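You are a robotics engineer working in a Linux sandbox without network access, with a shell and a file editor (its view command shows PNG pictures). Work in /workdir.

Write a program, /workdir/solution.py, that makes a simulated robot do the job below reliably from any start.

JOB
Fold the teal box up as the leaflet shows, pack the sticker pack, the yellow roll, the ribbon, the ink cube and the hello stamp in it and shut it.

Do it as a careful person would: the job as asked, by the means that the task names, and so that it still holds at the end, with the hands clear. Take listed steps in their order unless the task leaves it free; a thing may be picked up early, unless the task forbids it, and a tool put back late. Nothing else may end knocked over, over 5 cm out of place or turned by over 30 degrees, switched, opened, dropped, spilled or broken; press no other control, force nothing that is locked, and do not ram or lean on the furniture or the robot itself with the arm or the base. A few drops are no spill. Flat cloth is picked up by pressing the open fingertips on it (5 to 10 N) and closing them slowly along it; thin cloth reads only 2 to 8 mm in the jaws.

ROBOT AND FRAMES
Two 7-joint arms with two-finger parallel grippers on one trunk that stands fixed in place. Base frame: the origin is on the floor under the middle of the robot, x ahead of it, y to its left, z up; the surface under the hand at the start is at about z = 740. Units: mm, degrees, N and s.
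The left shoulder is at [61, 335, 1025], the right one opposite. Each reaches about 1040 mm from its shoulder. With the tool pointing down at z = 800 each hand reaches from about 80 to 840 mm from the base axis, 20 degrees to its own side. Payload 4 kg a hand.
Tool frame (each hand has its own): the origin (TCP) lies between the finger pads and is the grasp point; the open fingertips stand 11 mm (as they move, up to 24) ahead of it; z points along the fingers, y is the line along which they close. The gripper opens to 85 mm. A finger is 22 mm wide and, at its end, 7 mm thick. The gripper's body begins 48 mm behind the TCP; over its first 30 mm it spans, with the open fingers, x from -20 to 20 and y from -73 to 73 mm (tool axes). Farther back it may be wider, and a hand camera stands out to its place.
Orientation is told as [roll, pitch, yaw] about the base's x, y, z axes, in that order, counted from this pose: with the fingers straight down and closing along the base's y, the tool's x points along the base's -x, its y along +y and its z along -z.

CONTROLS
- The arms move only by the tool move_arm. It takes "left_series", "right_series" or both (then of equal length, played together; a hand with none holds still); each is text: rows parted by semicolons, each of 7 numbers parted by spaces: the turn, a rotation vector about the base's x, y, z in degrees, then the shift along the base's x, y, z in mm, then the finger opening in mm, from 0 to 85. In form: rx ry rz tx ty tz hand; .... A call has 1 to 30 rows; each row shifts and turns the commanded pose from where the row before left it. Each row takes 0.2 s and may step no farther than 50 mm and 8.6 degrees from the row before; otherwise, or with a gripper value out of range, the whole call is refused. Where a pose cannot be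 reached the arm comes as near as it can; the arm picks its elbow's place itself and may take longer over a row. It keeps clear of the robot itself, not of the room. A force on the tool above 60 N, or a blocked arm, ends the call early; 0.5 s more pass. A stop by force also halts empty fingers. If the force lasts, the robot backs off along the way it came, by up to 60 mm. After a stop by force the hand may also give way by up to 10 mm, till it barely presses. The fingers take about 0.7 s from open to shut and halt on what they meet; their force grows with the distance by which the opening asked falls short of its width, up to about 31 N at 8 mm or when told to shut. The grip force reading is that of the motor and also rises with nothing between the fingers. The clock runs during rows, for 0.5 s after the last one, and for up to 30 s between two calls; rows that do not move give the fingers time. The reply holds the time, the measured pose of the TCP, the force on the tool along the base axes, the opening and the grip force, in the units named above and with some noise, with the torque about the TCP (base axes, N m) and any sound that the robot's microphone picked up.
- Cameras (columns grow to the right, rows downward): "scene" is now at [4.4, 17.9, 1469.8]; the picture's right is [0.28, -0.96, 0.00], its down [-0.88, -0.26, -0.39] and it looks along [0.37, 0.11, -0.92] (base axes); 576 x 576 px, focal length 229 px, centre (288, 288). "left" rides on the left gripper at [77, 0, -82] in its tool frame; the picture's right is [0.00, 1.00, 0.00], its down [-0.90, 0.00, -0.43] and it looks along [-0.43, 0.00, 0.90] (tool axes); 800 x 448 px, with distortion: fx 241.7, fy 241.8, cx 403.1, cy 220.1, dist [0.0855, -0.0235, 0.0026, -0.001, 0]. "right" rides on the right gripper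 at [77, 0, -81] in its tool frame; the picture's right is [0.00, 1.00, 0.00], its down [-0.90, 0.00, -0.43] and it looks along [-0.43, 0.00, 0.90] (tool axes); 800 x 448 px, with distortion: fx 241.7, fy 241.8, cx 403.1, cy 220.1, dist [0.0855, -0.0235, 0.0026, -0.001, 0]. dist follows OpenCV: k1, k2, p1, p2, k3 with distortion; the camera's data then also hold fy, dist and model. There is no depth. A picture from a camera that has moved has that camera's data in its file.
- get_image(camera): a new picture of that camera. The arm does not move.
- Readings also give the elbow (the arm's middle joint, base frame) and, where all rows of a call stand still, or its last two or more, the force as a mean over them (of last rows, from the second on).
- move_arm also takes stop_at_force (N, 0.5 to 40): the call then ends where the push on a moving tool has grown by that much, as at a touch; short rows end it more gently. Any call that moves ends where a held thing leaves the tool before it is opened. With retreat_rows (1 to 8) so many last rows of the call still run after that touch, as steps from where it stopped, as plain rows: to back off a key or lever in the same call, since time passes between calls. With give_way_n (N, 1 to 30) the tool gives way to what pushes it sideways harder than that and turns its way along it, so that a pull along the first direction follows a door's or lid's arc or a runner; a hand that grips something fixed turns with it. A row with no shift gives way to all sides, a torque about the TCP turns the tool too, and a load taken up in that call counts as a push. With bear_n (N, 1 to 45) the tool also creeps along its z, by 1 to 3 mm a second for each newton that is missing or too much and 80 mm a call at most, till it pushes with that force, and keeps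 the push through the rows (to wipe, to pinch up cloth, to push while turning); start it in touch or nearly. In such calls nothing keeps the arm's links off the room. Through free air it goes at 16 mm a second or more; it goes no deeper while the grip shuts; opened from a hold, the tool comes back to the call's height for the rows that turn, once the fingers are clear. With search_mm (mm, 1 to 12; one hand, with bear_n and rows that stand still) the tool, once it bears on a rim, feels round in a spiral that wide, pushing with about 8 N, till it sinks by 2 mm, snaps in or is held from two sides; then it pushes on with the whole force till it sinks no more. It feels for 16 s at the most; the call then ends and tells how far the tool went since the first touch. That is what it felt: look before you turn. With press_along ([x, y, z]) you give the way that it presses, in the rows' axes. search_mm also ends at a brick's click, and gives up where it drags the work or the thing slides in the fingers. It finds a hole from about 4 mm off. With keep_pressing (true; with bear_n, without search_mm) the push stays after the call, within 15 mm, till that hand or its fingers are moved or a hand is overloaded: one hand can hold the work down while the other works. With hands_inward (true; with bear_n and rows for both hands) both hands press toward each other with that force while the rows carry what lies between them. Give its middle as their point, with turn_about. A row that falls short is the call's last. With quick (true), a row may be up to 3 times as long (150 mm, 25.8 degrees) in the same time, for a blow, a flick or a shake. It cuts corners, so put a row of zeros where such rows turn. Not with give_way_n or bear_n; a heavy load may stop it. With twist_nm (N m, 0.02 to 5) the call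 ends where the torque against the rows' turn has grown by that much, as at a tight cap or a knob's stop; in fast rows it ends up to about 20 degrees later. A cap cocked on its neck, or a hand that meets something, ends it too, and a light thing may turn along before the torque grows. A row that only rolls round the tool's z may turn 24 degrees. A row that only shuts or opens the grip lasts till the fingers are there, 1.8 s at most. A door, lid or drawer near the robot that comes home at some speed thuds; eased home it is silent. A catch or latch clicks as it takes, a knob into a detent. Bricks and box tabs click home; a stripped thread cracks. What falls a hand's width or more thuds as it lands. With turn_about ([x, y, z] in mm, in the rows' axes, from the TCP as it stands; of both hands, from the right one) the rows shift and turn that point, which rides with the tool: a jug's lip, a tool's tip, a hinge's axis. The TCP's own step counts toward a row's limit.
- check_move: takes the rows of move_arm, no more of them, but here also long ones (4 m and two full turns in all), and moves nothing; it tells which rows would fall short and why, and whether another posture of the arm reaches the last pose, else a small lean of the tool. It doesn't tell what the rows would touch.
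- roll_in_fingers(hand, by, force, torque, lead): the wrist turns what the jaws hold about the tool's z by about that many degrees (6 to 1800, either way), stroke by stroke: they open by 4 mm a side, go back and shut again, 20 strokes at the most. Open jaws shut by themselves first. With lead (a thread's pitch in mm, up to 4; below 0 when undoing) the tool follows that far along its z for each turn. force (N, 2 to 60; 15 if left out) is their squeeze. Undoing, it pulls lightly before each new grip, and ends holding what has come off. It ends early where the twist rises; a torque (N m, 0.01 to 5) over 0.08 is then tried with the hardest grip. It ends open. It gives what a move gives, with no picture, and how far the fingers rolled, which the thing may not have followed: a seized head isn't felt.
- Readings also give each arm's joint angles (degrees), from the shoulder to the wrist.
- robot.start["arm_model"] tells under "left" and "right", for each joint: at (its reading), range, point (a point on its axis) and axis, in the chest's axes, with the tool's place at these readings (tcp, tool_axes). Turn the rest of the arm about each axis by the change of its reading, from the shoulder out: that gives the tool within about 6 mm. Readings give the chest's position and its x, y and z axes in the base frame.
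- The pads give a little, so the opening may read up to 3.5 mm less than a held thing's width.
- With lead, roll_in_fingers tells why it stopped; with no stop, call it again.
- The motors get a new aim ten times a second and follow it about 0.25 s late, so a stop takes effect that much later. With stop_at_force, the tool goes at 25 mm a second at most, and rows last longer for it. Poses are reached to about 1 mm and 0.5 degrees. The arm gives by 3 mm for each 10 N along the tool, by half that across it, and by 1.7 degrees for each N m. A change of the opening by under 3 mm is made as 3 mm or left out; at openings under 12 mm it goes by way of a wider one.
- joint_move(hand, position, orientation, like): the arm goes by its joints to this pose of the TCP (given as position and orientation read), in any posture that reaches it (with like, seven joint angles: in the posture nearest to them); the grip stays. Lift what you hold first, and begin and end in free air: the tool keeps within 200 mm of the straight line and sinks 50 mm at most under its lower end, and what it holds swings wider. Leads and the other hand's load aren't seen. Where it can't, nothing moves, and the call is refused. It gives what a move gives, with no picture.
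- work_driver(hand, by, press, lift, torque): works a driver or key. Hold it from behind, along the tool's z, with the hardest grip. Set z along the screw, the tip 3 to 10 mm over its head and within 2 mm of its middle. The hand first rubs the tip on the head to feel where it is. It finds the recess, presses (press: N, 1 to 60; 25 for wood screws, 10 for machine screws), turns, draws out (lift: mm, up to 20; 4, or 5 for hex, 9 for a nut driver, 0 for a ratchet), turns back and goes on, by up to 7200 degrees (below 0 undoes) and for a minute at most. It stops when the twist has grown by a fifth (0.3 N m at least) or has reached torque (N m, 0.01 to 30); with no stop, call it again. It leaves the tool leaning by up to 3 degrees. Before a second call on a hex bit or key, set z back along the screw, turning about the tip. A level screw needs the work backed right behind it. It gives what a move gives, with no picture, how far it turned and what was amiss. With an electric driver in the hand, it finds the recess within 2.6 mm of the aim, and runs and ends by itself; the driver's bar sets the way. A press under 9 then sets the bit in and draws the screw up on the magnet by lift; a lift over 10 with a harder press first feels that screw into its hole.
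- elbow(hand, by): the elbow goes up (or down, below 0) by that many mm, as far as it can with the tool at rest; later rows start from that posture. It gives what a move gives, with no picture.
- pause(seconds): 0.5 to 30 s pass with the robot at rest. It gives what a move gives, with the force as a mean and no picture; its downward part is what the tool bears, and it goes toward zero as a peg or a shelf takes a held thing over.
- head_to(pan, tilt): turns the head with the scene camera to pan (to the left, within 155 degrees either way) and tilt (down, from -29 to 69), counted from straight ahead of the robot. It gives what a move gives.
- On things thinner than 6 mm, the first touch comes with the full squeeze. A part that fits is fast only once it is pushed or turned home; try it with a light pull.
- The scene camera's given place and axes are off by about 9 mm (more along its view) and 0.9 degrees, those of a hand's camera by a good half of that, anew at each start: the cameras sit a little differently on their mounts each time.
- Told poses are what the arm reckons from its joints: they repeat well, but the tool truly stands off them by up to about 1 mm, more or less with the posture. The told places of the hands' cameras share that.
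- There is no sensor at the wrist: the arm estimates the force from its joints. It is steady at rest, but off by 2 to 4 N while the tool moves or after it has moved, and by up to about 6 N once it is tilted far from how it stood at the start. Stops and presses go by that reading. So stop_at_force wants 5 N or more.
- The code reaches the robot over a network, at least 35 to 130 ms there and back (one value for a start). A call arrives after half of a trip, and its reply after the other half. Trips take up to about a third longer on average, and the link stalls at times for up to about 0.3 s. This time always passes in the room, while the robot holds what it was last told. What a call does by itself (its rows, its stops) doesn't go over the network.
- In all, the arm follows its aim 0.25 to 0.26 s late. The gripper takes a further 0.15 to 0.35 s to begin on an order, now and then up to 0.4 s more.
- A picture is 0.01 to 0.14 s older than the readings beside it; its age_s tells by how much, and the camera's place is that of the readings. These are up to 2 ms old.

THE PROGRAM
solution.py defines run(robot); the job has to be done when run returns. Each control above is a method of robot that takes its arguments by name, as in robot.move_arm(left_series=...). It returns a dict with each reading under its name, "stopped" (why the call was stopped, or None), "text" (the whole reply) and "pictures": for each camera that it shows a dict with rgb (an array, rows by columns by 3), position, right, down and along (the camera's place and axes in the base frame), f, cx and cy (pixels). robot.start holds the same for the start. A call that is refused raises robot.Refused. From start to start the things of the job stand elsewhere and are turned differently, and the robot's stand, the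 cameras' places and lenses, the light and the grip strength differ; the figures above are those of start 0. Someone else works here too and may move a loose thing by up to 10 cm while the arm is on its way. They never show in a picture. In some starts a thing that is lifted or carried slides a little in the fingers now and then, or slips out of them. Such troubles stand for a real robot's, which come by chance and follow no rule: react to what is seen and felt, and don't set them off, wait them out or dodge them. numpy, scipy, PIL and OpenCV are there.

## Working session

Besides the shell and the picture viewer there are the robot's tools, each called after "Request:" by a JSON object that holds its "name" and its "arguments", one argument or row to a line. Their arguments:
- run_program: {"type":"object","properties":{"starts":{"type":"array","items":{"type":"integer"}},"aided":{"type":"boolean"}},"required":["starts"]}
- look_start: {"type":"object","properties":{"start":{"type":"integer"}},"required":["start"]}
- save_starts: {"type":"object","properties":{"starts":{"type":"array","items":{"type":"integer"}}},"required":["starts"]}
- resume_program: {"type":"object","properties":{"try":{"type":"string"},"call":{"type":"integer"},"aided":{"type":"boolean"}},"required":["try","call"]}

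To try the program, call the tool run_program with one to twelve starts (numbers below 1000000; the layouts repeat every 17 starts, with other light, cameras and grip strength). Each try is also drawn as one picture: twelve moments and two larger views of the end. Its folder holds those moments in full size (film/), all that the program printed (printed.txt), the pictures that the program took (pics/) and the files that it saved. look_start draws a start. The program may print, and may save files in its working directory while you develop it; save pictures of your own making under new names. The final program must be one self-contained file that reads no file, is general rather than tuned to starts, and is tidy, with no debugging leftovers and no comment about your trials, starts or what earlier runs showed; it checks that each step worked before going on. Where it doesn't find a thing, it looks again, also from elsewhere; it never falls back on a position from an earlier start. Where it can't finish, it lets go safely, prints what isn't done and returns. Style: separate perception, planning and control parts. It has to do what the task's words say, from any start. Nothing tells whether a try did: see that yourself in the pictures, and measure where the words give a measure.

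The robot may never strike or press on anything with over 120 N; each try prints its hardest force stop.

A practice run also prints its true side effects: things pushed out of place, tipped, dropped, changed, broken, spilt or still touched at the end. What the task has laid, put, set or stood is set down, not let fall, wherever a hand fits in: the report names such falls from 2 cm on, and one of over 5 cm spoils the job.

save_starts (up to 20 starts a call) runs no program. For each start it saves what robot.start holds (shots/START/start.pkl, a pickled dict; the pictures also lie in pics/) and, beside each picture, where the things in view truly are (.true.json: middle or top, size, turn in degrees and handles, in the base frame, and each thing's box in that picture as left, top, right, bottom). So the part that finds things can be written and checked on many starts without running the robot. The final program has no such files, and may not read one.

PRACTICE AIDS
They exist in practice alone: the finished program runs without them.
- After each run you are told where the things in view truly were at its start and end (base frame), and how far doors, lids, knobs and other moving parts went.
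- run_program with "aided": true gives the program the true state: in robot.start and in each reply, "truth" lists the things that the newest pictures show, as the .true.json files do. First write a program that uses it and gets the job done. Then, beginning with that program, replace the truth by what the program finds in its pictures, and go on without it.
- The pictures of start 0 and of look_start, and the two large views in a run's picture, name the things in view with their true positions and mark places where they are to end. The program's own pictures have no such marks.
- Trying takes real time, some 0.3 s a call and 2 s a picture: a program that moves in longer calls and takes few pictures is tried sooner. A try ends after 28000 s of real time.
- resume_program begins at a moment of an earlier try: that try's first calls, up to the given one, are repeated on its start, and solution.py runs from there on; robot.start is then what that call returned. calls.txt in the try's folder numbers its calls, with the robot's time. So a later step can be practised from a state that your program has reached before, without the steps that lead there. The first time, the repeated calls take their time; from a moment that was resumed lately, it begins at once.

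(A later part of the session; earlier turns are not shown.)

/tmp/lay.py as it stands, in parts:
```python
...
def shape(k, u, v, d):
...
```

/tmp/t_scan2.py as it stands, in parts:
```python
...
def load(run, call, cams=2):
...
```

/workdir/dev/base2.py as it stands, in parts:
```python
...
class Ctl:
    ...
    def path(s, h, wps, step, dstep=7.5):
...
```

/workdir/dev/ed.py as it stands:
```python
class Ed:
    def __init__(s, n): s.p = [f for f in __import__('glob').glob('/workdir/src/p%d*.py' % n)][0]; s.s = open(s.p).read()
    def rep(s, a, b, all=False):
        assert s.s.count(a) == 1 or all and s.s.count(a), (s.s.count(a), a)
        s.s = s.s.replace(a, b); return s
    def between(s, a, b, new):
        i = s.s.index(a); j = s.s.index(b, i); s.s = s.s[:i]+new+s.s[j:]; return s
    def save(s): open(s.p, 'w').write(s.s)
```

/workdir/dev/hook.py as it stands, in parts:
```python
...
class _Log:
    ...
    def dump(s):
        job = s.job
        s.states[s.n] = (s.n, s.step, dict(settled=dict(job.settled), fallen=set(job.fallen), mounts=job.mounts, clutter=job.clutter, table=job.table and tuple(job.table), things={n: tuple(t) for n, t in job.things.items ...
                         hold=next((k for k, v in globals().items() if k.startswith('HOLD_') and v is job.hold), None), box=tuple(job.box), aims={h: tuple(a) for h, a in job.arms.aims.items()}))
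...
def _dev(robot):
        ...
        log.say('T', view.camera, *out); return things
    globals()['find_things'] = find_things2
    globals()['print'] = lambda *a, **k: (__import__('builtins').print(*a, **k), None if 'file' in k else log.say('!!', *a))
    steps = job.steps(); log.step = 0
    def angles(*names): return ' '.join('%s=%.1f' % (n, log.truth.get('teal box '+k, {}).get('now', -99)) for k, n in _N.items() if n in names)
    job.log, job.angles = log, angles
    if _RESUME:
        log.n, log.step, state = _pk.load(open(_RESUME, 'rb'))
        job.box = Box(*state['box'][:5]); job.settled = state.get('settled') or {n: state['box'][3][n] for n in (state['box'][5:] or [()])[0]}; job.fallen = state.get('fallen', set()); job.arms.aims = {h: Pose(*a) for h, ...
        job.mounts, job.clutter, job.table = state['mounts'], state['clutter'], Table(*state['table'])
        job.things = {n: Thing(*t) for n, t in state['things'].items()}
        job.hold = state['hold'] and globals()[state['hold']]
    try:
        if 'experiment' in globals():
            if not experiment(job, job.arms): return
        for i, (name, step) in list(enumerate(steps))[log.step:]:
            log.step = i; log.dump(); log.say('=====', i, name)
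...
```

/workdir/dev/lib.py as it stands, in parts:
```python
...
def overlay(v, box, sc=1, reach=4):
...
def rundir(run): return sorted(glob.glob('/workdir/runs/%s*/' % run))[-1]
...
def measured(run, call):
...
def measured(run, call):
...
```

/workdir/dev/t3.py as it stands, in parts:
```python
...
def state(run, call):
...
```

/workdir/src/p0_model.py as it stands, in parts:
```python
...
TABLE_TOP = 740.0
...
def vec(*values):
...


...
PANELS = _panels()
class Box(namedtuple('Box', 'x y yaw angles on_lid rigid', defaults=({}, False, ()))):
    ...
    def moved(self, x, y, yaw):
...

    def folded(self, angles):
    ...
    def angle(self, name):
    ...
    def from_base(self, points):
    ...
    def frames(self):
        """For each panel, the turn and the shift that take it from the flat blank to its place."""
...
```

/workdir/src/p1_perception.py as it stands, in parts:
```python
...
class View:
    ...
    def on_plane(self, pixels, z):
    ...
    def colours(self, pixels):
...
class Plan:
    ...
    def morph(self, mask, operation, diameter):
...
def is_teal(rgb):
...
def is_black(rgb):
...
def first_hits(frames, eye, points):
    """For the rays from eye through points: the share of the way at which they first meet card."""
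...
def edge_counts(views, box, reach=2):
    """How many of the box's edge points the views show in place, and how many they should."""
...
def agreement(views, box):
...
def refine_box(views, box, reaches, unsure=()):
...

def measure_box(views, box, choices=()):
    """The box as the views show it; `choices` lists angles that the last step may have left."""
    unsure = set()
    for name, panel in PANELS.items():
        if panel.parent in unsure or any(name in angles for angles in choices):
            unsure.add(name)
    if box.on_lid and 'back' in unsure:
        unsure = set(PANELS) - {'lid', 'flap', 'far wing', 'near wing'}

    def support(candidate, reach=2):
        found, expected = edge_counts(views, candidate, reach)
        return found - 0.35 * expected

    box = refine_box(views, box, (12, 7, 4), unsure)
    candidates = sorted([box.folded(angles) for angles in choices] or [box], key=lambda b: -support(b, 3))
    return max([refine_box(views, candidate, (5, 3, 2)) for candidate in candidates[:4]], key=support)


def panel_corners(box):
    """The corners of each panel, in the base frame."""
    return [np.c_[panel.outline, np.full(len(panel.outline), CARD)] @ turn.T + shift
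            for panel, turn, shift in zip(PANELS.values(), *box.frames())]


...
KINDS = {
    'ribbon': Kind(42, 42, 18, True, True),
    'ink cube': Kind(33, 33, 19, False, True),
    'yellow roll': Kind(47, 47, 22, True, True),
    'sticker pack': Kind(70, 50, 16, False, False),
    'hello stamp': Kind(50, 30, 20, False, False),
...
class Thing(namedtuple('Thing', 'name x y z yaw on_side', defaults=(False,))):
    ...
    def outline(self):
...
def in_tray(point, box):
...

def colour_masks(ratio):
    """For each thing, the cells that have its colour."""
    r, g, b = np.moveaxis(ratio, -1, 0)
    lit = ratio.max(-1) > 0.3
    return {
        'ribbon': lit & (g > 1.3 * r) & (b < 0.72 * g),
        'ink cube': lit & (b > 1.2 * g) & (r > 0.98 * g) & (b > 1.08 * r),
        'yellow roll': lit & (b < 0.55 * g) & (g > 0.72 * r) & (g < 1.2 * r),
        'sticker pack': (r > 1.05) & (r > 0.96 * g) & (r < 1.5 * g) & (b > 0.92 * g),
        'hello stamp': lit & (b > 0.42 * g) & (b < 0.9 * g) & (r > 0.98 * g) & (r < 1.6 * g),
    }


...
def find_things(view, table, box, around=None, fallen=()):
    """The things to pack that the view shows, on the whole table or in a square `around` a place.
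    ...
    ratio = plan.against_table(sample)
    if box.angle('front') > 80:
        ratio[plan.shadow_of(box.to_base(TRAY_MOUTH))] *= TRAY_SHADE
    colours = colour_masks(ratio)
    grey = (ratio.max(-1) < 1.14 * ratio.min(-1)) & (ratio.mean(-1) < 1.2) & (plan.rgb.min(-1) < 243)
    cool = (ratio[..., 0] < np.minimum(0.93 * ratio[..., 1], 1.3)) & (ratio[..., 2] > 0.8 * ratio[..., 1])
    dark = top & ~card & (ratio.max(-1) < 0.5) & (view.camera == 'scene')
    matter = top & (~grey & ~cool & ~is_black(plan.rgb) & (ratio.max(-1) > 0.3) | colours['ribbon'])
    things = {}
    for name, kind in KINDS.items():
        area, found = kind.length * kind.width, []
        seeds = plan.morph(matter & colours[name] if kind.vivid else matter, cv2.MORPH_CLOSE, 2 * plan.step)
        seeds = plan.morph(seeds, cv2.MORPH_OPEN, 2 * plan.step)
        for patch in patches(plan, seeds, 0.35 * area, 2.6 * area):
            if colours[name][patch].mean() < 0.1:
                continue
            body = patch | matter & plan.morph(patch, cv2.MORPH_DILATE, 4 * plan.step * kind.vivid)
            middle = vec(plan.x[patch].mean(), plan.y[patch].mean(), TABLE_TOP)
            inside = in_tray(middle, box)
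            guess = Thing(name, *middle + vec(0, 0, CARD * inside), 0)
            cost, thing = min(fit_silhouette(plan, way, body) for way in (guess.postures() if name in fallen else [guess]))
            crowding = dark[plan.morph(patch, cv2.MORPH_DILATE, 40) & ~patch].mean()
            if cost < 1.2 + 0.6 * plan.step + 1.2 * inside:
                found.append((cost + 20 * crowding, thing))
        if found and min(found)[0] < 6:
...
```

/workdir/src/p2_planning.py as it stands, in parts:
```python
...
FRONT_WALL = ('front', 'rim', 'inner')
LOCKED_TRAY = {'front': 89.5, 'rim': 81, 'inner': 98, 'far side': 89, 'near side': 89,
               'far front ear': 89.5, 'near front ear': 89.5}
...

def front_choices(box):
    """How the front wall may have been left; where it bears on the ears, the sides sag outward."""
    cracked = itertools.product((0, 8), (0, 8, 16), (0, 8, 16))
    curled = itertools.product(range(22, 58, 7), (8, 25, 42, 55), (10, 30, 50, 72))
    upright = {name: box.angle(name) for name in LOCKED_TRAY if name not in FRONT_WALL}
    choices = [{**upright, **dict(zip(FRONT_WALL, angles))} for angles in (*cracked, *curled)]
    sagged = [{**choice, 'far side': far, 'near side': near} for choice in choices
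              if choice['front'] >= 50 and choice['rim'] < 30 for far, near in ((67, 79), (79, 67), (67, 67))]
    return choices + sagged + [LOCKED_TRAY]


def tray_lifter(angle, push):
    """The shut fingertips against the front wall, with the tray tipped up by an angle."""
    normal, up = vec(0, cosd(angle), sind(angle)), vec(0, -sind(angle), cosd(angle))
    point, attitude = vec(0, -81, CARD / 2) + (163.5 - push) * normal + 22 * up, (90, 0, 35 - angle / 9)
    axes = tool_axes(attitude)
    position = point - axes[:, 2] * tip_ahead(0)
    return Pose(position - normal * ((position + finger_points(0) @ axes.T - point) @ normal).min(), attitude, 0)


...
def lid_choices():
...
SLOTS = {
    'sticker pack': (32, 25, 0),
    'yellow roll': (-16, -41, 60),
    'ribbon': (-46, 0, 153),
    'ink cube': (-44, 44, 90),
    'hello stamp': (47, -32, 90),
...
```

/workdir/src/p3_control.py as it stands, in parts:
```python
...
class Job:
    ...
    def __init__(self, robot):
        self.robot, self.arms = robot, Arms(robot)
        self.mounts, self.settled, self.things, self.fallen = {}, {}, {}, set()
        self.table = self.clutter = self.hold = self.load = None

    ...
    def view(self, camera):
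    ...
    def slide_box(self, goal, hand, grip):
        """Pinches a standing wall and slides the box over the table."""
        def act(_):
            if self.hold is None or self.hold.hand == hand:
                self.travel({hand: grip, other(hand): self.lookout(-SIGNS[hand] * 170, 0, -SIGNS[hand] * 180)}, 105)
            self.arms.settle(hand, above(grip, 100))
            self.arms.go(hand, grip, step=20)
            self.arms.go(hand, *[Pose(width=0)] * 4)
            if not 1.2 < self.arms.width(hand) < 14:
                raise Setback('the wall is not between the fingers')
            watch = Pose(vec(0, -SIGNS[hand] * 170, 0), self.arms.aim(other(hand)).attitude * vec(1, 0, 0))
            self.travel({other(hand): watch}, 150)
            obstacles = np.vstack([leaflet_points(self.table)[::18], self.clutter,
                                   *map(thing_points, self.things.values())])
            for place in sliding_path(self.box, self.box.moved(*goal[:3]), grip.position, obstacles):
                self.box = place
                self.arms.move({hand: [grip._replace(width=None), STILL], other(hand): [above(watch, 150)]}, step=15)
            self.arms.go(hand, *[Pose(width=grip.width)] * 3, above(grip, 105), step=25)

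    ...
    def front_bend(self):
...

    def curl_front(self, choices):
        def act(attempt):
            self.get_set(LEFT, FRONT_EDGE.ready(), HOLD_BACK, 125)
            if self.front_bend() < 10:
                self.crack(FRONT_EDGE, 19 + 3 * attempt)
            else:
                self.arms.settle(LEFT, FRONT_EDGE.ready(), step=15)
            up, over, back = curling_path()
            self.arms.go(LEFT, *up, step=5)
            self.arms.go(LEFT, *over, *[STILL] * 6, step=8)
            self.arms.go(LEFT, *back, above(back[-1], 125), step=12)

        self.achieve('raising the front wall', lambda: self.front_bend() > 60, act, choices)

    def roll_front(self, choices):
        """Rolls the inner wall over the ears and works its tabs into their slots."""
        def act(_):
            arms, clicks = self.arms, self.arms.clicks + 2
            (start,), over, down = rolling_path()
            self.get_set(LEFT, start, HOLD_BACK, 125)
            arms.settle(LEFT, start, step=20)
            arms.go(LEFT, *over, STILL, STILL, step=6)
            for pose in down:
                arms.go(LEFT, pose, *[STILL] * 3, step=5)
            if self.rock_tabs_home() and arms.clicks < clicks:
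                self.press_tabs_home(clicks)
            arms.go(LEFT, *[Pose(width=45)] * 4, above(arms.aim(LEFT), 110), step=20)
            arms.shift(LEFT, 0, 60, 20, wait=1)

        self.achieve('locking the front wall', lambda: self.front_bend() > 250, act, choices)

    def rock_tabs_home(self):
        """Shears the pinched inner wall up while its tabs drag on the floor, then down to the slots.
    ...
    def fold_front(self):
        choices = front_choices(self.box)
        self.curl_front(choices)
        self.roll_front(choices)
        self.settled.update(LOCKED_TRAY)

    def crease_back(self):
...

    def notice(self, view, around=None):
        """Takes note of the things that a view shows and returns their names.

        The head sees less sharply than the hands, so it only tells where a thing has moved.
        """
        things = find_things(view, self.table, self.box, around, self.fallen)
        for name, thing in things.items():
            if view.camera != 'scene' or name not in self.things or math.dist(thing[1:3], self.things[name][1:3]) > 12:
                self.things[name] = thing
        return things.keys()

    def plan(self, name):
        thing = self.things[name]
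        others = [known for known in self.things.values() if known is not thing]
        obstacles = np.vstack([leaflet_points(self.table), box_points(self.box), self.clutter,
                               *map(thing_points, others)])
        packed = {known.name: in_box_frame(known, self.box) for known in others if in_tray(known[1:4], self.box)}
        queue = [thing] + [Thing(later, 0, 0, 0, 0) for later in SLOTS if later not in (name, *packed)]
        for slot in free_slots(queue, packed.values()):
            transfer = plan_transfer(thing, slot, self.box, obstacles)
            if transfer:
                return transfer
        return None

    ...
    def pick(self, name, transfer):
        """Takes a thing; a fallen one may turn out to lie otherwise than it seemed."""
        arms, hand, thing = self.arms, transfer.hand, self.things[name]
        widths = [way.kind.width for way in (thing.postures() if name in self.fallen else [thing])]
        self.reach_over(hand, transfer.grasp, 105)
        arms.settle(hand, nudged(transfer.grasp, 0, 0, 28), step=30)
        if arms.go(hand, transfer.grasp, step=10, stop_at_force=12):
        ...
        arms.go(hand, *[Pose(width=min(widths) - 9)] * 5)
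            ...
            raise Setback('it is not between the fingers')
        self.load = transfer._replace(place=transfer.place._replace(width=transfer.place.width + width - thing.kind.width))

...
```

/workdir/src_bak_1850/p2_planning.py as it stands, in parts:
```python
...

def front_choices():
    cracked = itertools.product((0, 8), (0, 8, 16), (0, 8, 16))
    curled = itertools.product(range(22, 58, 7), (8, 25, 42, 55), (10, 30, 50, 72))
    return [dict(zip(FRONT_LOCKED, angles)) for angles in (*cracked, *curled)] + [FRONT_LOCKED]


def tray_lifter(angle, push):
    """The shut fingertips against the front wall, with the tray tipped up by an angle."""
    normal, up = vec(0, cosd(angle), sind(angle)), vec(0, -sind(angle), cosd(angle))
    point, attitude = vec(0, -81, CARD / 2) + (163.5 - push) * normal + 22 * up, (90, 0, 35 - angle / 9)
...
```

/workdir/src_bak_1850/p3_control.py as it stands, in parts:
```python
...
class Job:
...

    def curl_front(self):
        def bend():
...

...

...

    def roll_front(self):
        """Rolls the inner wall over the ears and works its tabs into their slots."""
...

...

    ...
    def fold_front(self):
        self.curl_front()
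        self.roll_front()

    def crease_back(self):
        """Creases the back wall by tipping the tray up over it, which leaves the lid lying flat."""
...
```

View /workdir/pics/m.png

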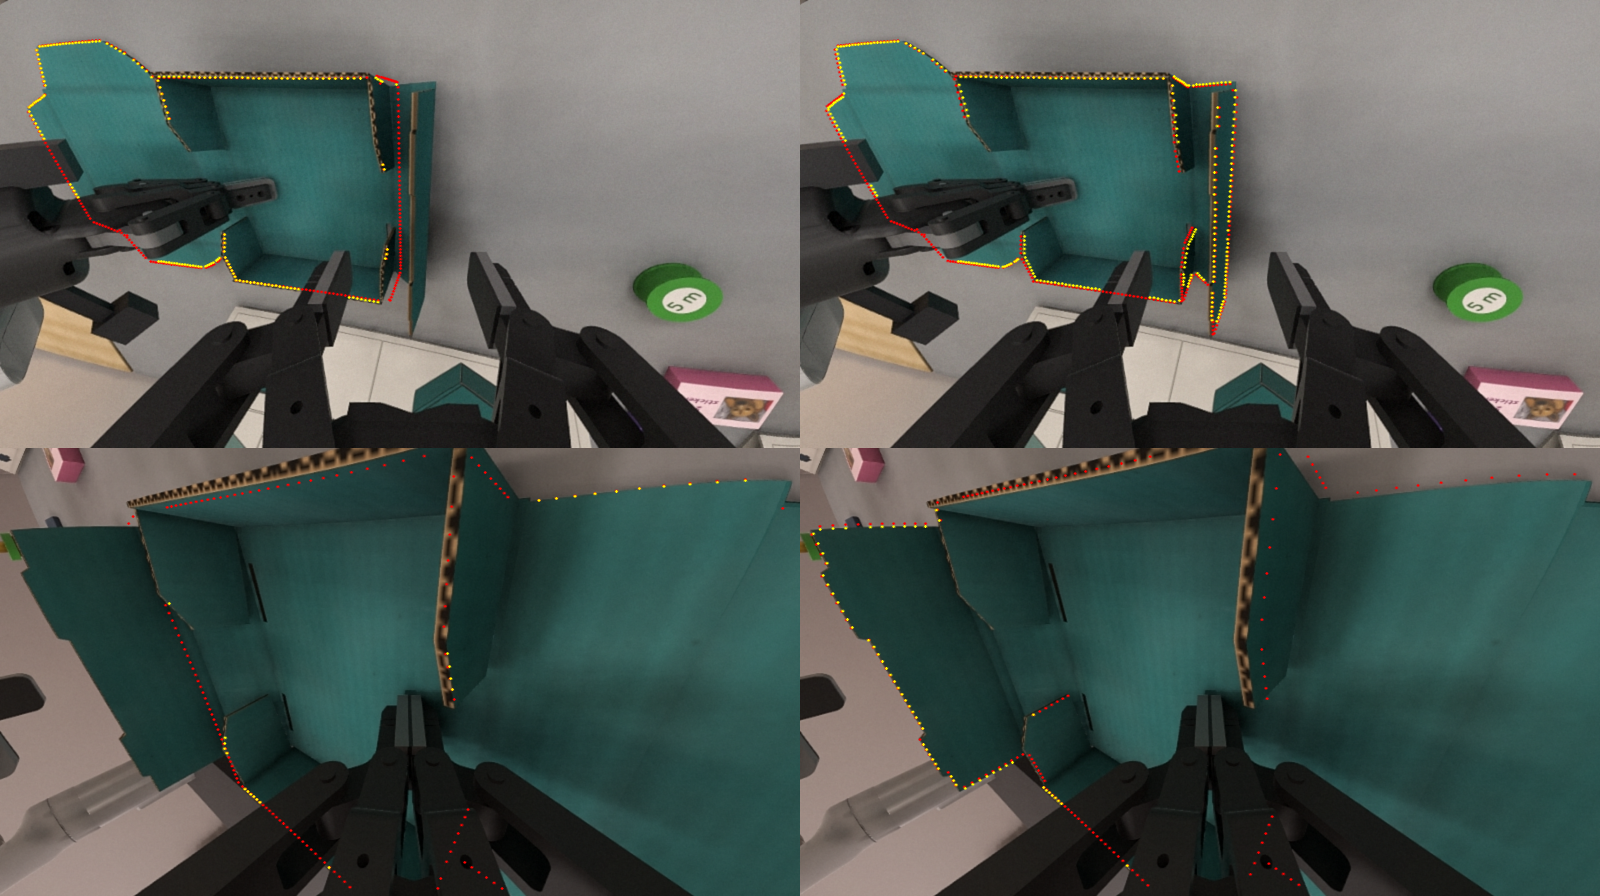

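```bash
cd /workdir; cat > dev/bf.py <<'EOF'
exec(open('/workdir/dev/lib.py').read())
from multiprocessing import Pool
def cases():
    for d in sorted(glob.glob('/workdir/runs/0[456]*/log.txt')):
        run = d.split('/')[-2]
        if int(run[:3]) < 49 or not os.path.exists(rundir(run)+'states.pkl'): continue
        for l in open(d):
            if ' M ' not in l or 'err' not in l: continue
            c = int(l.split()[0])
            try: m = pickle.load(open(rundir(run)+'m%03d.pkl' % c, 'rb'))
            except Exception: continue
            if m['choices'] and 'rim' in m['choices'][0] and m['truth']['front'] is not None:
                yield run, c, vec(*m['out'][:3])-vec(*map(float, re.search(r'err \[([^\]]*)\]', l)[1].split()))
def one(a):
    run, c, true = a; d = measured(run, c); T = d['truth']; t = time.time()
    b = measure_box(d['views'], d['box'], front_choices(d['box']))
    e = vec(*[b.angle(n)-T[n] for n in ('front', 'rim', 'inner', 'far side', 'near side')])
    return run, c, np.round([T[n] for n in ('front', 'rim', 'inner', 'far side', 'near side')]), e.round(), (vec(*b[:2])-true[:2]).round(1), round(agreement(d['views'], b), 2), round(time.time()-t, 1)
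if __name__ == '__main__':
    if len(sys.argv) > 1: exec(open(sys.argv[1]).read())
    with Pool(2) as p: R = p.map(one, list(cases()))
    for r in R:
        if np.abs(r[3][:2]).max() > 6 or abs(r[3][2]) > 10 or np.abs(r[3][3:]).max() > 6 or np.abs(r[4]).max() > 2.6 or r[5] < 0.45: print(*r)
    print(len(R), 'agreement', np.mean([r[5] for r in R]), 'time', np.mean([r[6] for r in R]))
EOF
OMP_NUM_THREADS=1 python3 dev/bf.py
```

```text
049_start0 121 [40.  5. 51. 85. 85.] [ -4.  22. -20.  -0.  -2.] [-0.7 -1.3] 0.75 13.5
049_start14 152 [52. 57. 54. 84. 85.] [ -3. -13.  20.   0.   1.] [ 0.2 -0.7] 0.84 10.2
049_start14 183 [89. 95. 84. 90. 90.] [  1. -14.  14.   1.  -0.] [-0.5 -0.6] 0.85 11.6
049_start4 123 [32. 46. 14. 83. 84.] [ 3. 10. -2. -2. -5.] [-1.   3.7] 0.52 13.4
049_start4 140 [52. 57. 34. 83. 84.] [-4. -6. 13.  0.  1.] [-0.6 -0.6] 0.88 13.2
049_start4 162 [52. 57. 41. 83. 84.] [ -1.  -2. -11.   0.   1.] [-0.3 -0.5] 0.9 12.1
049_start6 123 [39.  7. 50. 87. 84.] [ -1.  49. -39.  -7.  -6.] [-0.5  4.5] 0.45 12.3
053_start14 112 [36. 46. 10. 84. 85.] [ 1.  8. -0. -3. -6.] [-1.7  1.8] 0.5 9.7
055_start110 122 [34. 48. 12. 84. 86.] [  1. -21.  20.  -1.  -6.] [-1.2 -0.8] 0.64 12.2
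055_start18 124 [24. 53. 10. 84. 83.] [ -1.   3.   1.  -5. -13.] [0.4 4.3] 0.42 11.7
055_start18 152 [52. 57. 54. 84. 83.] [ -3. -14.  18.  -0. -12.] [0.4 0.5] 0.4 12.4
055_start36 123 [41.  7. 49. 86. 85.] [49. 74. 49.  0.  2.] [-0.5  1.1] 0.59 12.1
055_start36 150 [52. 33. 72. 86. 85.] [  3.  22. -22.   0.   0.] [-0.4  1.2] 0.75 12.7
055_start36 179 [52. 34. 72. 86. 85.] [  3.  21. -22.   0.   1.] [-0.4  1. ] 0.74 12.9
055_start36 207 [52. 35. 72. 86. 85.] [  3.  21. -22.   0.   1.] [-0.1  1.4] 0.73 11.9
055_start36 237 [52. 36. 72. 86. 85.] [ 4. 16. -1.  0.  1.] [0.2 1.2] 0.67 12.2
055_start54 123 [34. 46. 13. 83. 86.] [ 2.  9. -2. -2. -5.] [-2.4  0.4] 0.49 12.0
055_start73 122 [33. 38. 20. 84. 85.] [ 22. -12.  31.  -8.  -6.] [1.6 5.2] 0.44 9.6
055_start92 113 [33. 48. 12. 83. 85.] [  1.   7.  -0.  -2. -13.] [-1.  2.] 0.51 11.3
056_start36 123 [42.  1. 52. 86. 85.] [49. 80. 46.  1.  2.] [-0.6  1. ] 0.6 12.7
057_start17 121 [55. 13.  8. 66. 67.] [ 3. 11. 21.  0. -2.] [1.2 2.4] 0.61 13.2
057_start17 149 [57. 51. 10. 83. 84.] [  0.   3.  -2. -10.  -0.] [3.1 1.5] 0.4 12.3
057_start21 122 [39.  4. 52. 86. 86.] [-10.  37. -23.  -1.  -7.] [-0.8  1. ] 0.54 12.5
057_start23 130 [54. 13. 10. 67. 67.] [-4. 12.  0. -0.  2.] [-1.3  4.2] 0.57 11.2
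057_start23 157 [56. 14. 45. 81. 81.] [  2.  28. -35.   0.  -3.] [-0.6  1.9] 0.61 11.3
057_start26 111 [40.  5. 51. 84. 85.] [ -3.  22. -19.  -4.  -4.] [-0.2 -0. ] 0.6 10.9
057_start28 110 [41.  8. 48. 85. 86.] [ -4.  18. -17.  -3.  -6.] [-2.  -0.2] 0.5 18.4
062_start17 130 [ 6. 40. 12. 77. 80.] [ 16. -32.  19.  -1.  -2.] [1.4 1.1] 0.55 16.6
063_start17 157 [55. 51.  9. 83. 84.] [  0.   2.  -0. -10.  -8.] [1.2 0.2] 0.49 14.9
064_start17 128 [55. 12.  8. 65. 66.] [ 2. 13. 21.  1.  1.] [1.5 3.1] 0.54 12.0
064_start17 156 [57. 52. 10. 83. 83.] [ -2. -28.  38. -16.  -4.] [ 1.5 -0.6] 0.36 13.0
064_start27 122 [40.  9. 48. 83. 85.] [ -4.  44. -41.  -8.  -1.] [0.6 1.9] 0.65 18.1
064_start29 135 [39.  5. 52. 85. 86.] [ -3.  22. -20.  -0. -15.] [-0.8 -0.7] 0.72 15.0
064_start32 123 [34. 46. 13. 83. 84.] [  0. -19.  19.  -1. -12.] [1.1 0.8] 0.64 14.1
064_start33 120 [36.  6. 52. 83. 85.] [ -5.  47. -44.  -6.  -2.] [0.7 1.2] 0.62 15.0
065_start34 121 [55. 13. 11. 66. 67.] [ 4. 12. 61.  2.  0.] [-0.6  1.7] 0.66 13.8
065_start34 148 [56. 15. 48. 82. 82.] [  2.  40. -38. -14. -15.] [-0.5  0.6] 0.43 13.3
065_start35 122 [40. 43. 12. 85. 84.] [49. 38. 86.  1.  2.] [-2.   3.1] 0.51 12.7
065_start41 111 [39.  5. 52. 85. 84.] [ -4.  47. -43.  -3.  -6.] [-1.5  0.2] 0.56 13.1
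065_start42 130 [29. 51. 10. 84. 85.] [  0. -26.  21.  -0.  -8.] [1.5 1.1] 0.52 15.5
065_start42 158 [52. 57. 58. 85. 85.] [ -1. -15. -28.   0.  -7.] [2.2 0.6] 0.43 13.5
065_start43 111 [39.  5. 52. 86. 87.] [-1.  2. -3. -2. -7.] [-1.8 -0.3] 0.63 14.2
065_start44 122 [40.  4. 51. 85. 83.] [ -3.  21. -21.  -3. -14.] [-2.  -2.9] 0.51 13.4
77 agreement 0.6514285714285715 time 13.106493506493505
```

```bash
cd /workdir; python3 - <<'EOF'
import sys; sys.path.insert(0, '/workdir/dev')
from ed import Ed
e = Ed(1)
e.between("def measure_box(", "def panel_corners", '''def cover_test(view, box, step=10):
    """A function that counts the spots round the box where a model of it and the view's teal disagree."""
    rows, columns = view.rgb.shape[:2]
    pixels = np.mgrid[step // 2:columns:step, step // 2:rows:step].reshape(2, -1).T
    rgb, points = view.colours(pixels), view.on_plane(pixels, TABLE_TOP)
    keep = ~is_black(rgb) & (np.abs(box.from_base(points) + vec(0, 60, 0)) < (260, 380, 1)).all(1)
    points, teal = points[keep], is_teal(rgb[keep])
    return lambda model: np.sum(np.isfinite(first_hits(model.frames(), view.position, points)) != teal)


def measure_box(views, box, choices=()):
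    """The box as the views show it; `choices` lists angles that the last step may have left."""
    unsure = set()
    for name, panel in PANELS.items():
        if panel.parent in unsure or choices and all(name in angles for angles in choices):
            unsure.add(name)
    if box.on_lid and 'back' in unsure:
        unsure = set(PANELS) - {'lid', 'flap', 'far wing', 'near wing'}
    box = refine_box(views, box, (12, 7, 4), unsure)
    if not choices:
        return refine_box(views, box, (5, 3, 2))
    tests = [cover_test(view, box) for view in views]

    def support(candidate, reach=2):
        found, expected = edge_counts(views, candidate, reach)
        return found - 0.35 * expected - sum(test(candidate) for test in tests)

    candidates = sorted([box.folded(angles) for angles in choices], key=lambda b: -support(b, 3))
    return max([refine_box(views, candidate, (5, 3, 2)) for candidate in candidates[:4]], key=support)


''')
e.save()
e = Ed(2)
e.between('def front_choices(box):', 'def tray_lifter', '''def front_choices():
    """How the front wall may rest till it is locked; where it bears on the ears, the sides sag."""
    cracked = itertools.product((0, 8), (0, 8, 16), (0, 8, 16))
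    curled = itertools.product(range(22, 58, 7), (6, 24, 42, 56), (10, 30, 51, 72))
    choices = [dict(zip(FRONT_WALL, angles)) for angles in (*cracked, *curled)]
    return choices + [{'front': 55, 'rim': 13, 'inner': 9, 'far side': sag, 'near side': sag} for sag in (62, 67, 73)]


''')
e.save()
EOF
sed -i "s/front_choices(d\['box'\])/front_choices()+[LOCKED_TRAY]/" dev/bf.py; OMP_NUM_THREADS=1 python3 dev/bf.py
```

```text
Still running in the background as job /tmp/bash_jobs.1000/00a2527ff141 (pid 11469).
```

```bash
cat /tmp/bash_jobs.1000/00a2527ff141/stdout; tail -3 /tmp/bash_jobs.1000/00a2527ff141/stderr
```

```text
049_start0 121 [40.  5. 51. 85. 85.] [ -4.  22. -19.  -0.   2.] [-0.8 -0.3] 0.85 16.9
049_start14 112 [38. 45. 11. 84. 85.] [  6. -22.  17.   0.  -5.] [-0.7  0.1] 0.57 17.9
049_start14 183 [89. 95. 84. 90. 90.] [  1. -14.  14.   1.  -0.] [-0.4 -0.6] 0.85 19.2
049_start4 123 [32. 46. 14. 83. 84.] [-1.  8. -7. -0.  1.] [0.  1.5] 0.77 17.9
049_start4 140 [52. 57. 34. 83. 84.] [ -3. -13.  20.   0.   1.] [-0.6 -0.5] 0.84 17.5
049_start4 162 [52. 57. 41. 83. 84.] [ -1.  -1. -12.   0.   1.] [-0.4 -0.5] 0.89 18.4
049_start6 123 [39.  7. 50. 87. 84.] [ -4.  45. -42.  -4.   0.] [-0.3  1.8] 0.65 17.3
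053_start14 112 [36. 46. 10. 84. 85.] [ 1.  8. -1. -0. -6.] [-0.9  0.8] 0.57 17.2
055_start110 122 [34. 48. 12. 84. 86.] [  1. -21.  21.  -0.  -6.] [-0.9 -0.4] 0.66 18.3
055_start18 124 [24. 53. 10. 84. 83.] [ -0.   3.  -0.   0. -12.] [0.2 1.9] 0.59 20.1
055_start18 152 [52. 57. 54. 84. 83.] [38. 24. 44.  5.  5.] [0.3 1.4] 0.24 17.1
055_start36 123 [41.  7. 49. 86. 85.] [ -4.  44. -41.   0.   1.] [0.3 1. ] 0.83 21.2
055_start36 150 [52. 33. 72. 86. 85.] [  3.  23. -21.   0.   0.] [-0.5  1.2] 0.66 18.6
055_start36 179 [52. 34. 72. 86. 85.] [  3.  21. -22.   0.   1.] [-0.4  1. ] 0.74 19.1
055_start36 207 [52. 35. 72. 86. 85.] [  3.  21. -22.   0.   1.] [-0.1  1.4] 0.72 18.8
055_start36 237 [52. 36. 72. 86. 85.] [  3.  20. -21.   0.   1.] [0.2 1.1] 0.69 21.1
055_start54 123 [34. 46. 13. 83. 86.] [ 2. 10. -2. -1. -2.] [-2.   0.5] 0.6 20.7
055_start73 122 [33. 38. 20. 84. 85.] [ 1. 19. -8. -5. -1.] [1.  2.9] 0.63 23.5
055_start92 113 [33. 48. 12. 83. 85.] [ -1.   6.  -6.  -0. -13.] [-0.1  0.5] 0.73 20.4
056_start36 123 [42.  1. 52. 86. 85.] [ -0.  22. -23.   0.   1.] [0.1 1. ] 0.76 22.9
057_start17 149 [57. 51. 10. 83. 84.] [34. 31. 88.  5.  4.] [4.2 1.7] 0.25 24.1
057_start23 157 [56. 14. 45. 81. 81.] [  2.  11. -13.   0.   1.] [-0.6  1.9] 0.52 22.0
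057_start26 111 [40.  5. 51. 84. 85.] [ -4.  45. -42.   0.   0.] [0.  0.9] 0.85 22.1
057_start28 110 [41.  8. 48. 85. 86.] [ -4.  44. -41.   0.  -5.] [0.1 0.1] 0.67 21.4
061_start17 128 [53. 27.  8. 76. 76.] [  4. -23.  19.  -1.  -0.] [0.  0.1] 0.73 20.0
062_start17 130 [ 6. 40. 12. 77. 80.] [ 16. -34.  19.  -1.  -0.] [ 0.1 -0. ] 0.66 19.1
063_start17 157 [55. 51.  9. 83. 84.] [34. 30. 89.  4.  4.] [ 1.5 -0.3] 0.22 19.5
064_start17 156 [57. 52. 10. 83. 83.] [33. 29. 88.  4.  4.] [ 1.7 -0.5] 0.21 18.6
064_start29 135 [39.  5. 52. 85. 86.] [ -3.  22. -20.  -0. -15.] [-0.8 -0.5] 0.72 18.3
064_start30 124 [34. 48. 10. 84. 84.] [ 1.  7. -1.  1. -5.] [2.1 1.1] 0.56 19.9
064_start32 123 [34. 46. 13. 83. 84.] [  0. -20.  20.   0. -12.] [1.  0.4] 0.71 21.0
064_start33 120 [36.  6. 52. 83. 85.] [ -5.  47. -44.   0.  -1.] [0.7 1.2] 0.77 19.8
065_start34 148 [56. 15. 48. 82. 82.] [  2.  41. -39. -14. -15.] [-0.5  0.8] 0.43 19.8
065_start41 111 [39.  5. 52. 85. 84.] [ -4.  48. -44.  -0.  -3.] [-1.4  0.3] 0.68 18.6
065_start42 130 [29. 51. 10. 84. 85.] [14.  5. 62.  1. -8.] [2.  1.2] 0.51 22.2
065_start42 158 [52. 57. 58. 85. 85.] [ -1. -15. -28.   1.  -5.] [2.1 0.7] 0.44 19.4
065_start44 122 [40.  4. 51. 85. 83.] [-10.  51. -42.  -1. -14.] [-1.8 -2.4] 0.57 18.3
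065_start44 151 [89. 82. 97. 89. 89.] [ 2. -1.  1. -2.  2.] [-3.1  0.2] 0.68 19.7
77 agreement 0.6896103896103896 time 19.77012987012987
```

```bash
cd /workdir; cat > /tmp/v.py <<'EOF'
exec(open('/workdir/dev/lib.py').read())
d = measured('064_start17', 156); v = d['views']; T = d['truth']
b = refine_box(v, d['box'], (12, 7, 4), {'front', 'rim', 'inner', 'far tab', 'near tab'})
print({k: round(x) for k, x in d['box'].angles.items()}, {k: round(x) for k, x in b.angles.items()}, {k: round(x) for k, x in T.items() if x})
tests = [cover_test(x, b) for x in v]
t = b.folded({n: T[n] for n in ('front', 'rim', 'inner')}); t2 = b.folded({n: x for n, x in T.items() if x})
for c in (t, t2, b.folded(LOCKED_TRAY)): print([edge_counts([x], c, 3) for x in v], [f(c) for f in tests])
save([overlay(v[0], t), overlay(v[1], t)], 2)
EOF
python3 /tmp/v.py | sed 's/np.float64//g; s/np.int64//g'
```

```text
{'far side': 66, 'far front ear': 84, 'far back ear': 85, 'near side': 67, 'near front ear': 83, 'near back ear': 89, 'front': 58, 'rim': 25, 'inner': 30} {'far side': 66, 'far front ear': 84, 'far back ear': 85, 'near side': 66, 'near front ear': 83, 'near back ear': 89, 'front': 58, 'rim': 25, 'inner': 30} {'far side': 83, 'near side': 83, 'far front ear': 97, 'far back ear': 87, 'near front ear': 88, 'near back ear': 91, 'front': 57, 'rim': 52, 'inner': 10, 'back': 0, 'lid': 0}
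[(83, 176), (65, 99)] [(127), (251)]
[(137, 210), (112, 124)] [(69), (105)]
[(36, 136), (25, 95)] [(94), (105)]
```

View /workdir/pics/m.png

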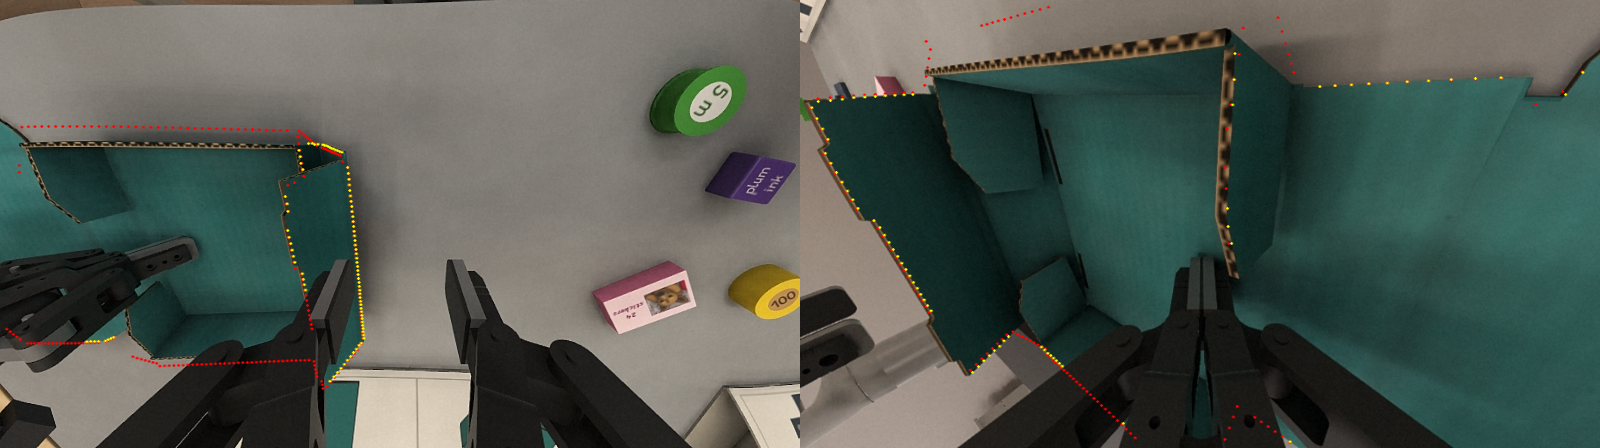

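```bash
cd /workdir; python3 - <<'EOF'
import sys; sys.path.insert(0, '/workdir/dev')
from ed import Ed
e = Ed(2)
e.between('def front_choices():', 'def tray_lifter', '''def front_choices():
    """How the front wall may rest till it is locked.  It draws the sides up or bears them down."""
    names = (*FRONT_WALL, 'far side', 'near side')
    cracked = itertools.product((0, 8), (0, 10, 36), (0, 12))
    curled = itertools.product(range(22, 58, 7), (6, 30, 50), (10, 30, 51, 72), (84,), (84,))
    sagged = [(55, rim, 9, side, side) for rim, side in ((13, 66), (20, 71), (27, 76))]
    return [dict(zip(names, angles)) for angles in (*cracked, *curled, *sagged)]


''')
e.save()
EOF
sed -i 's/if np.abs(r\[3\]\[:2\]).max() > 6 or abs(r\[3\]\[2\]) > 10 or/if abs(r[3][0]) > 6 or abs(r[3][1:3].sum()) > 20 or/' dev/bf.py; OMP_NUM_THREADS=1 timeout 575 python3 dev/bf.py
```

```text
049_start14 152 [52. 57. 54. 84. 85.] [ 9. -5. -4.  0.  1.] [ 0.2 -0.8] 0.85 18.1
055_start18 124 [24. 53. 10. 84. 83.] [12. -2. 21. -0. -0.] [0.1 1.9] 0.64 15.4
055_start18 152 [52. 57. 54. 84. 83.] [ 2. -7. 18.  0.  1.] [0.5 1.4] 0.39 14.9
055_start73 122 [33. 38. 20. 84. 85.] [  2. -30.  33.   0.  -1.] [1.1 3.4] 0.68 12.6
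065_start42 130 [29. 51. 10. 84. 85.] [13. -0. 22.  0. -0.] [1.8 1.3] 0.67 13.0
065_start42 158 [52. 57. 58. 85. 85.] [-1. -8. 14.  0.  2.] [2.1 1. ] 0.35 12.2
065_start44 151 [89. 82. 97. 89. 89.] [ 2. -1.  1. -2.  2.] [-3.1  0.2] 0.68 11.8
77 agreement 0.725194805194805 time 13.245454545454546
```

```bash
cd /workdir; python3 - <<'EOF'
import sys; sys.path.insert(0, '/workdir/dev')
from ed import Ed
e = Ed(1)
e.rep('''            if colours[name][patch].mean() < 0.1:
                continue
''', '''            if colours[name][patch].mean() < 0.1 or (patch & fringe).any():
                continue
''')
e.rep('''    things = {}
    for name, kind in KINDS.items():
''', '''    fringe = plan.morph(np.pad(plan.rgb.max(-1) == 0, 1, constant_values=True), cv2.MORPH_DILATE, 5)[1:-1, 1:-1]
    things = {}
    for name, kind in KINDS.items():
''')
e.save()
e = Ed(3)
e.rep("self.mounts, self.settled, self.things, self.fallen = {}, {}, {}, set()", "self.mounts, self.settled, self.things = {}, {}, {}\n        self.lifted, self.fallen = set(), set()")
e.between("    def notice(", "    def plan(", '''    def notice(self, view, around=None):
        """Takes note of the things that a view shows and returns their names.

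        The head sees less sharply than the hands, so it only tells where a thing has moved.
        """
        seen = find_things(view, self.table, self.box, around, self.fallen)
        missed = [known for name, known in self.things.items() if name not in seen]
        for name, thing in list(seen.items()):
            if name in self.things and math.dist(thing[1:3], self.things[name][1:3]) < 12:
                if view.camera != 'scene':
                    self.things[name] = thing
            elif in_tray(thing[1:4], self.box) and name not in self.lifted or is_part_of(thing, missed):
                del seen[name]
            else:
                self.things[name] = thing
        return seen.keys()

''')
e.rep('''        self.load = transfer._replace(place''', '''        self.lifted.add(name)
        self.load = transfer._replace(place''')
e.rep("def curl_front(self, choices):", "def curl_front(self):")
e.rep("self.front_bend() > 60, act, choices)", "self.front_bend() > 60, act, front_choices())")
e.rep("def roll_front(self, choices):", "def roll_front(self):")
e.rep('''        def act(_):
            arms, clicks = self.arms, self.arms.clicks + 2
''', '''        doubled = []

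        def act(_):
            arms, clicks = self.arms, self.arms.clicks + 2
''')
e.rep("            if self.rock_tabs_home() and arms.clicks < clicks:\n", "            doubled.append(self.rock_tabs_home())\n            if doubled[-1] and arms.clicks < clicks:\n")
e.rep("lambda: self.front_bend() > 250, act, choices)", "lambda: any(doubled) and self.front_bend() > 250, act,\n                     front_choices() + [LOCKED_TRAY])")
e.rep('''        choices = front_choices(self.box)
        self.curl_front(choices)
        self.roll_front(choices)
        self.settled.update(LOCKED_TRAY)
''', '''        self.curl_front()
        self.roll_front()
        self.box = self.box.folded(LOCKED_TRAY)._replace(rigid=tuple(LOCKED_TRAY))
''')
e.save()
e = Ed(1)
e.rep('''def colour_masks(ratio):''', '''def is_part_of(thing, others):
    """Whether what looks like a pale thing may be no more than the label on one of the others."""
    return not thing.kind.vivid and any(cv2.pointPolygonTest(np.float32(other.outline()), thing[1:3], True) > -3
                                        for other in others)


def colour_masks(ratio):''')
e.save()
s = open('/workdir/dev/hook.py').read()
s = s.replace("fallen=set(job.fallen),", "fallen=set(job.fallen), lifted=set(job.lifted),")
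s = s.replace("job.settled = state.get('settled') or {n: state['box'][3][n] for n in (state['box'][5:] or [()])[0]};", "job.box = job.box.folded(LOCKED_TRAY)._replace(rigid=tuple(LOCKED_TRAY)) if log.step > 3 else job.box; job.settled = {'far back ear': 88, 'near back ear': 88} if log.step > 2 else state.get('settled', {}); job.lifted = state.get('lifted', set(list(SLOTS)[:max(0, log.step-7)]));")
open('/workdir/dev/hook.py', 'w').write(s)
EOF
cat > dev/ball.py <<'EOF'
"""benchmark of all measurements with choices other than the front"""
exec(open('/workdir/dev/lib.py').read())
from multiprocessing import Pool
def cases():
    for d in sorted(glob.glob('/workdir/runs/06[45]*/log.txt')+glob.glob('/workdir/runs/057*/log.txt')):
        run = d.split('/')[-2]
        for l in open(d):
            if ' M ' not in l or 'err' not in l: continue
            c = int(l.split()[0]); m = pickle.load(open(rundir(run)+'m%03d.pkl' % c, 'rb'))
            if m['choices'] and 'rim' not in m['choices'][0] and (len(sys.argv) < 2 or sys.argv[1] in m['choices'][0]): yield run, c
def one(a):
    run, c = a; d = measured(run, c); T = d['truth']; t = time.time(); ch = d['choices']; box = d['box']
    if 'lid' in ch[0]: ch = lid_choices()
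    if box.angle('front') > 80: box = box.folded(LOCKED_TRAY)._replace(rigid=tuple(LOCKED_TRAY))
    if 'ear' in list(ch[0])[0]: ch = [x for x in ch if list(x.values())[0] < 97]
    b = measure_box(d['views'], box, ch); N = [n for n in ch[0] if n in ('lid', 'back') or n == list(ch[0])[0]]
    f = (lambda g: sum(g(n) for n in N))
    return run, c, N[0], f(lambda n: T[n] or 0), f(d['out'].angle), f(b.angle), agreement(d['views'], b), time.time()-t
if __name__ == '__main__':
    with Pool(2) as p: R = p.map(one, list(cases()))
    for r in R:
        if abs(r[5]-r[3]) > 4.5 or r[6] < 0.45: print(*r[:3], np.round(r[3:], 2))
    print(len(R), 'old', np.mean([abs(r[4]-r[3]) for r in R]), sum(abs(r[4]-r[3]) > 4.5 for r in R), 'new', np.mean([abs(r[5]-r[3]) for r in R]), 'time', np.mean([r[7] for r in R]))
EOF
OMP_NUM_THREADS=1 timeout 575 python3 dev/ball.py
```

```text
(no output)
```

```bash
cd /workdir; ls; wc -l src/*.py; cat mk.sh; ls dev; ls -t tries 2>/dev/null | head
```

```text
dev
l.sh
last.sh
lg.sh
mk.sh
mont.py
pics
runs
shots
solution.py
src
src_bak_1850
start0
sum.sh
  142 src/p0_model.py
  568 src/p1_perception.py
  546 src/p2_planning.py
  740 src/p3_control.py
 1996 total
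#!/bin/bash
# mk.sh [run|-] [call | sN (start of step N)] [stop-after|-] [experiment file]
cd /workdir; cat src/p*.py dev/hook.py $4 > solution.py
if [ -n "$1" ] && [ "$1" != - ]; then
python3 - "$1" "$2" <<'PY'
import sys, glob, pickle, os
d = sorted(glob.glob('/workdir/runs/%s*/' % sys.argv[1]))[-1]; k = sys.argv[2]
if os.path.exists(d+'states.pkl'):
    S = pickle.load(open(d+'states.pkl', 'rb'))
    st = next(s for n, s in sorted(S.items()) if s[1] == int(k[1:])) if k[0] == 's' else S[int(k)]
else:
    i, n, state, box, aims = pickle.load(open(d+'state%s.pkl' % k[1:], 'rb')); st = (n, i, dict(state, box=box, aims=aims))
pickle.dump(st, open('/workdir/dev/resume.pkl', 'wb')); print(d, 'call', st[0], 'step', st[1])
PY
sed -i "s#^_RESUME = None#_RESUME = '/workdir/dev/resume.pkl'#" solution.py; fi
if [ -n "$3" ] && [ "$3" != - ]; then sed -i "s#^_STOP_AFTER = None#_STOP_AFTER = $3#" solution.py; fi
python3 -c "import solution"
ball.py
base0.py
base1.py
base2.py
bf.py
e1.py
e10.py
e11.py
e12.py
e13.py
e14.py
e15.py
e16.py
e17.py
e2.py
e3.py
e4.py
e5.py
e6.py
e7.py
e8.py
e9.py
ed.py
geo.py
hook.py
job.py
lib.py
mock.py
opt.py
reg.py
resume.pkl
steps.py
t1.py
t2.py
t3.py
t4.py
tables.pkl
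tools.py
x1.py
x2.py
x_curl.py
x_flap.py
x_lean.py
x_w.py
```

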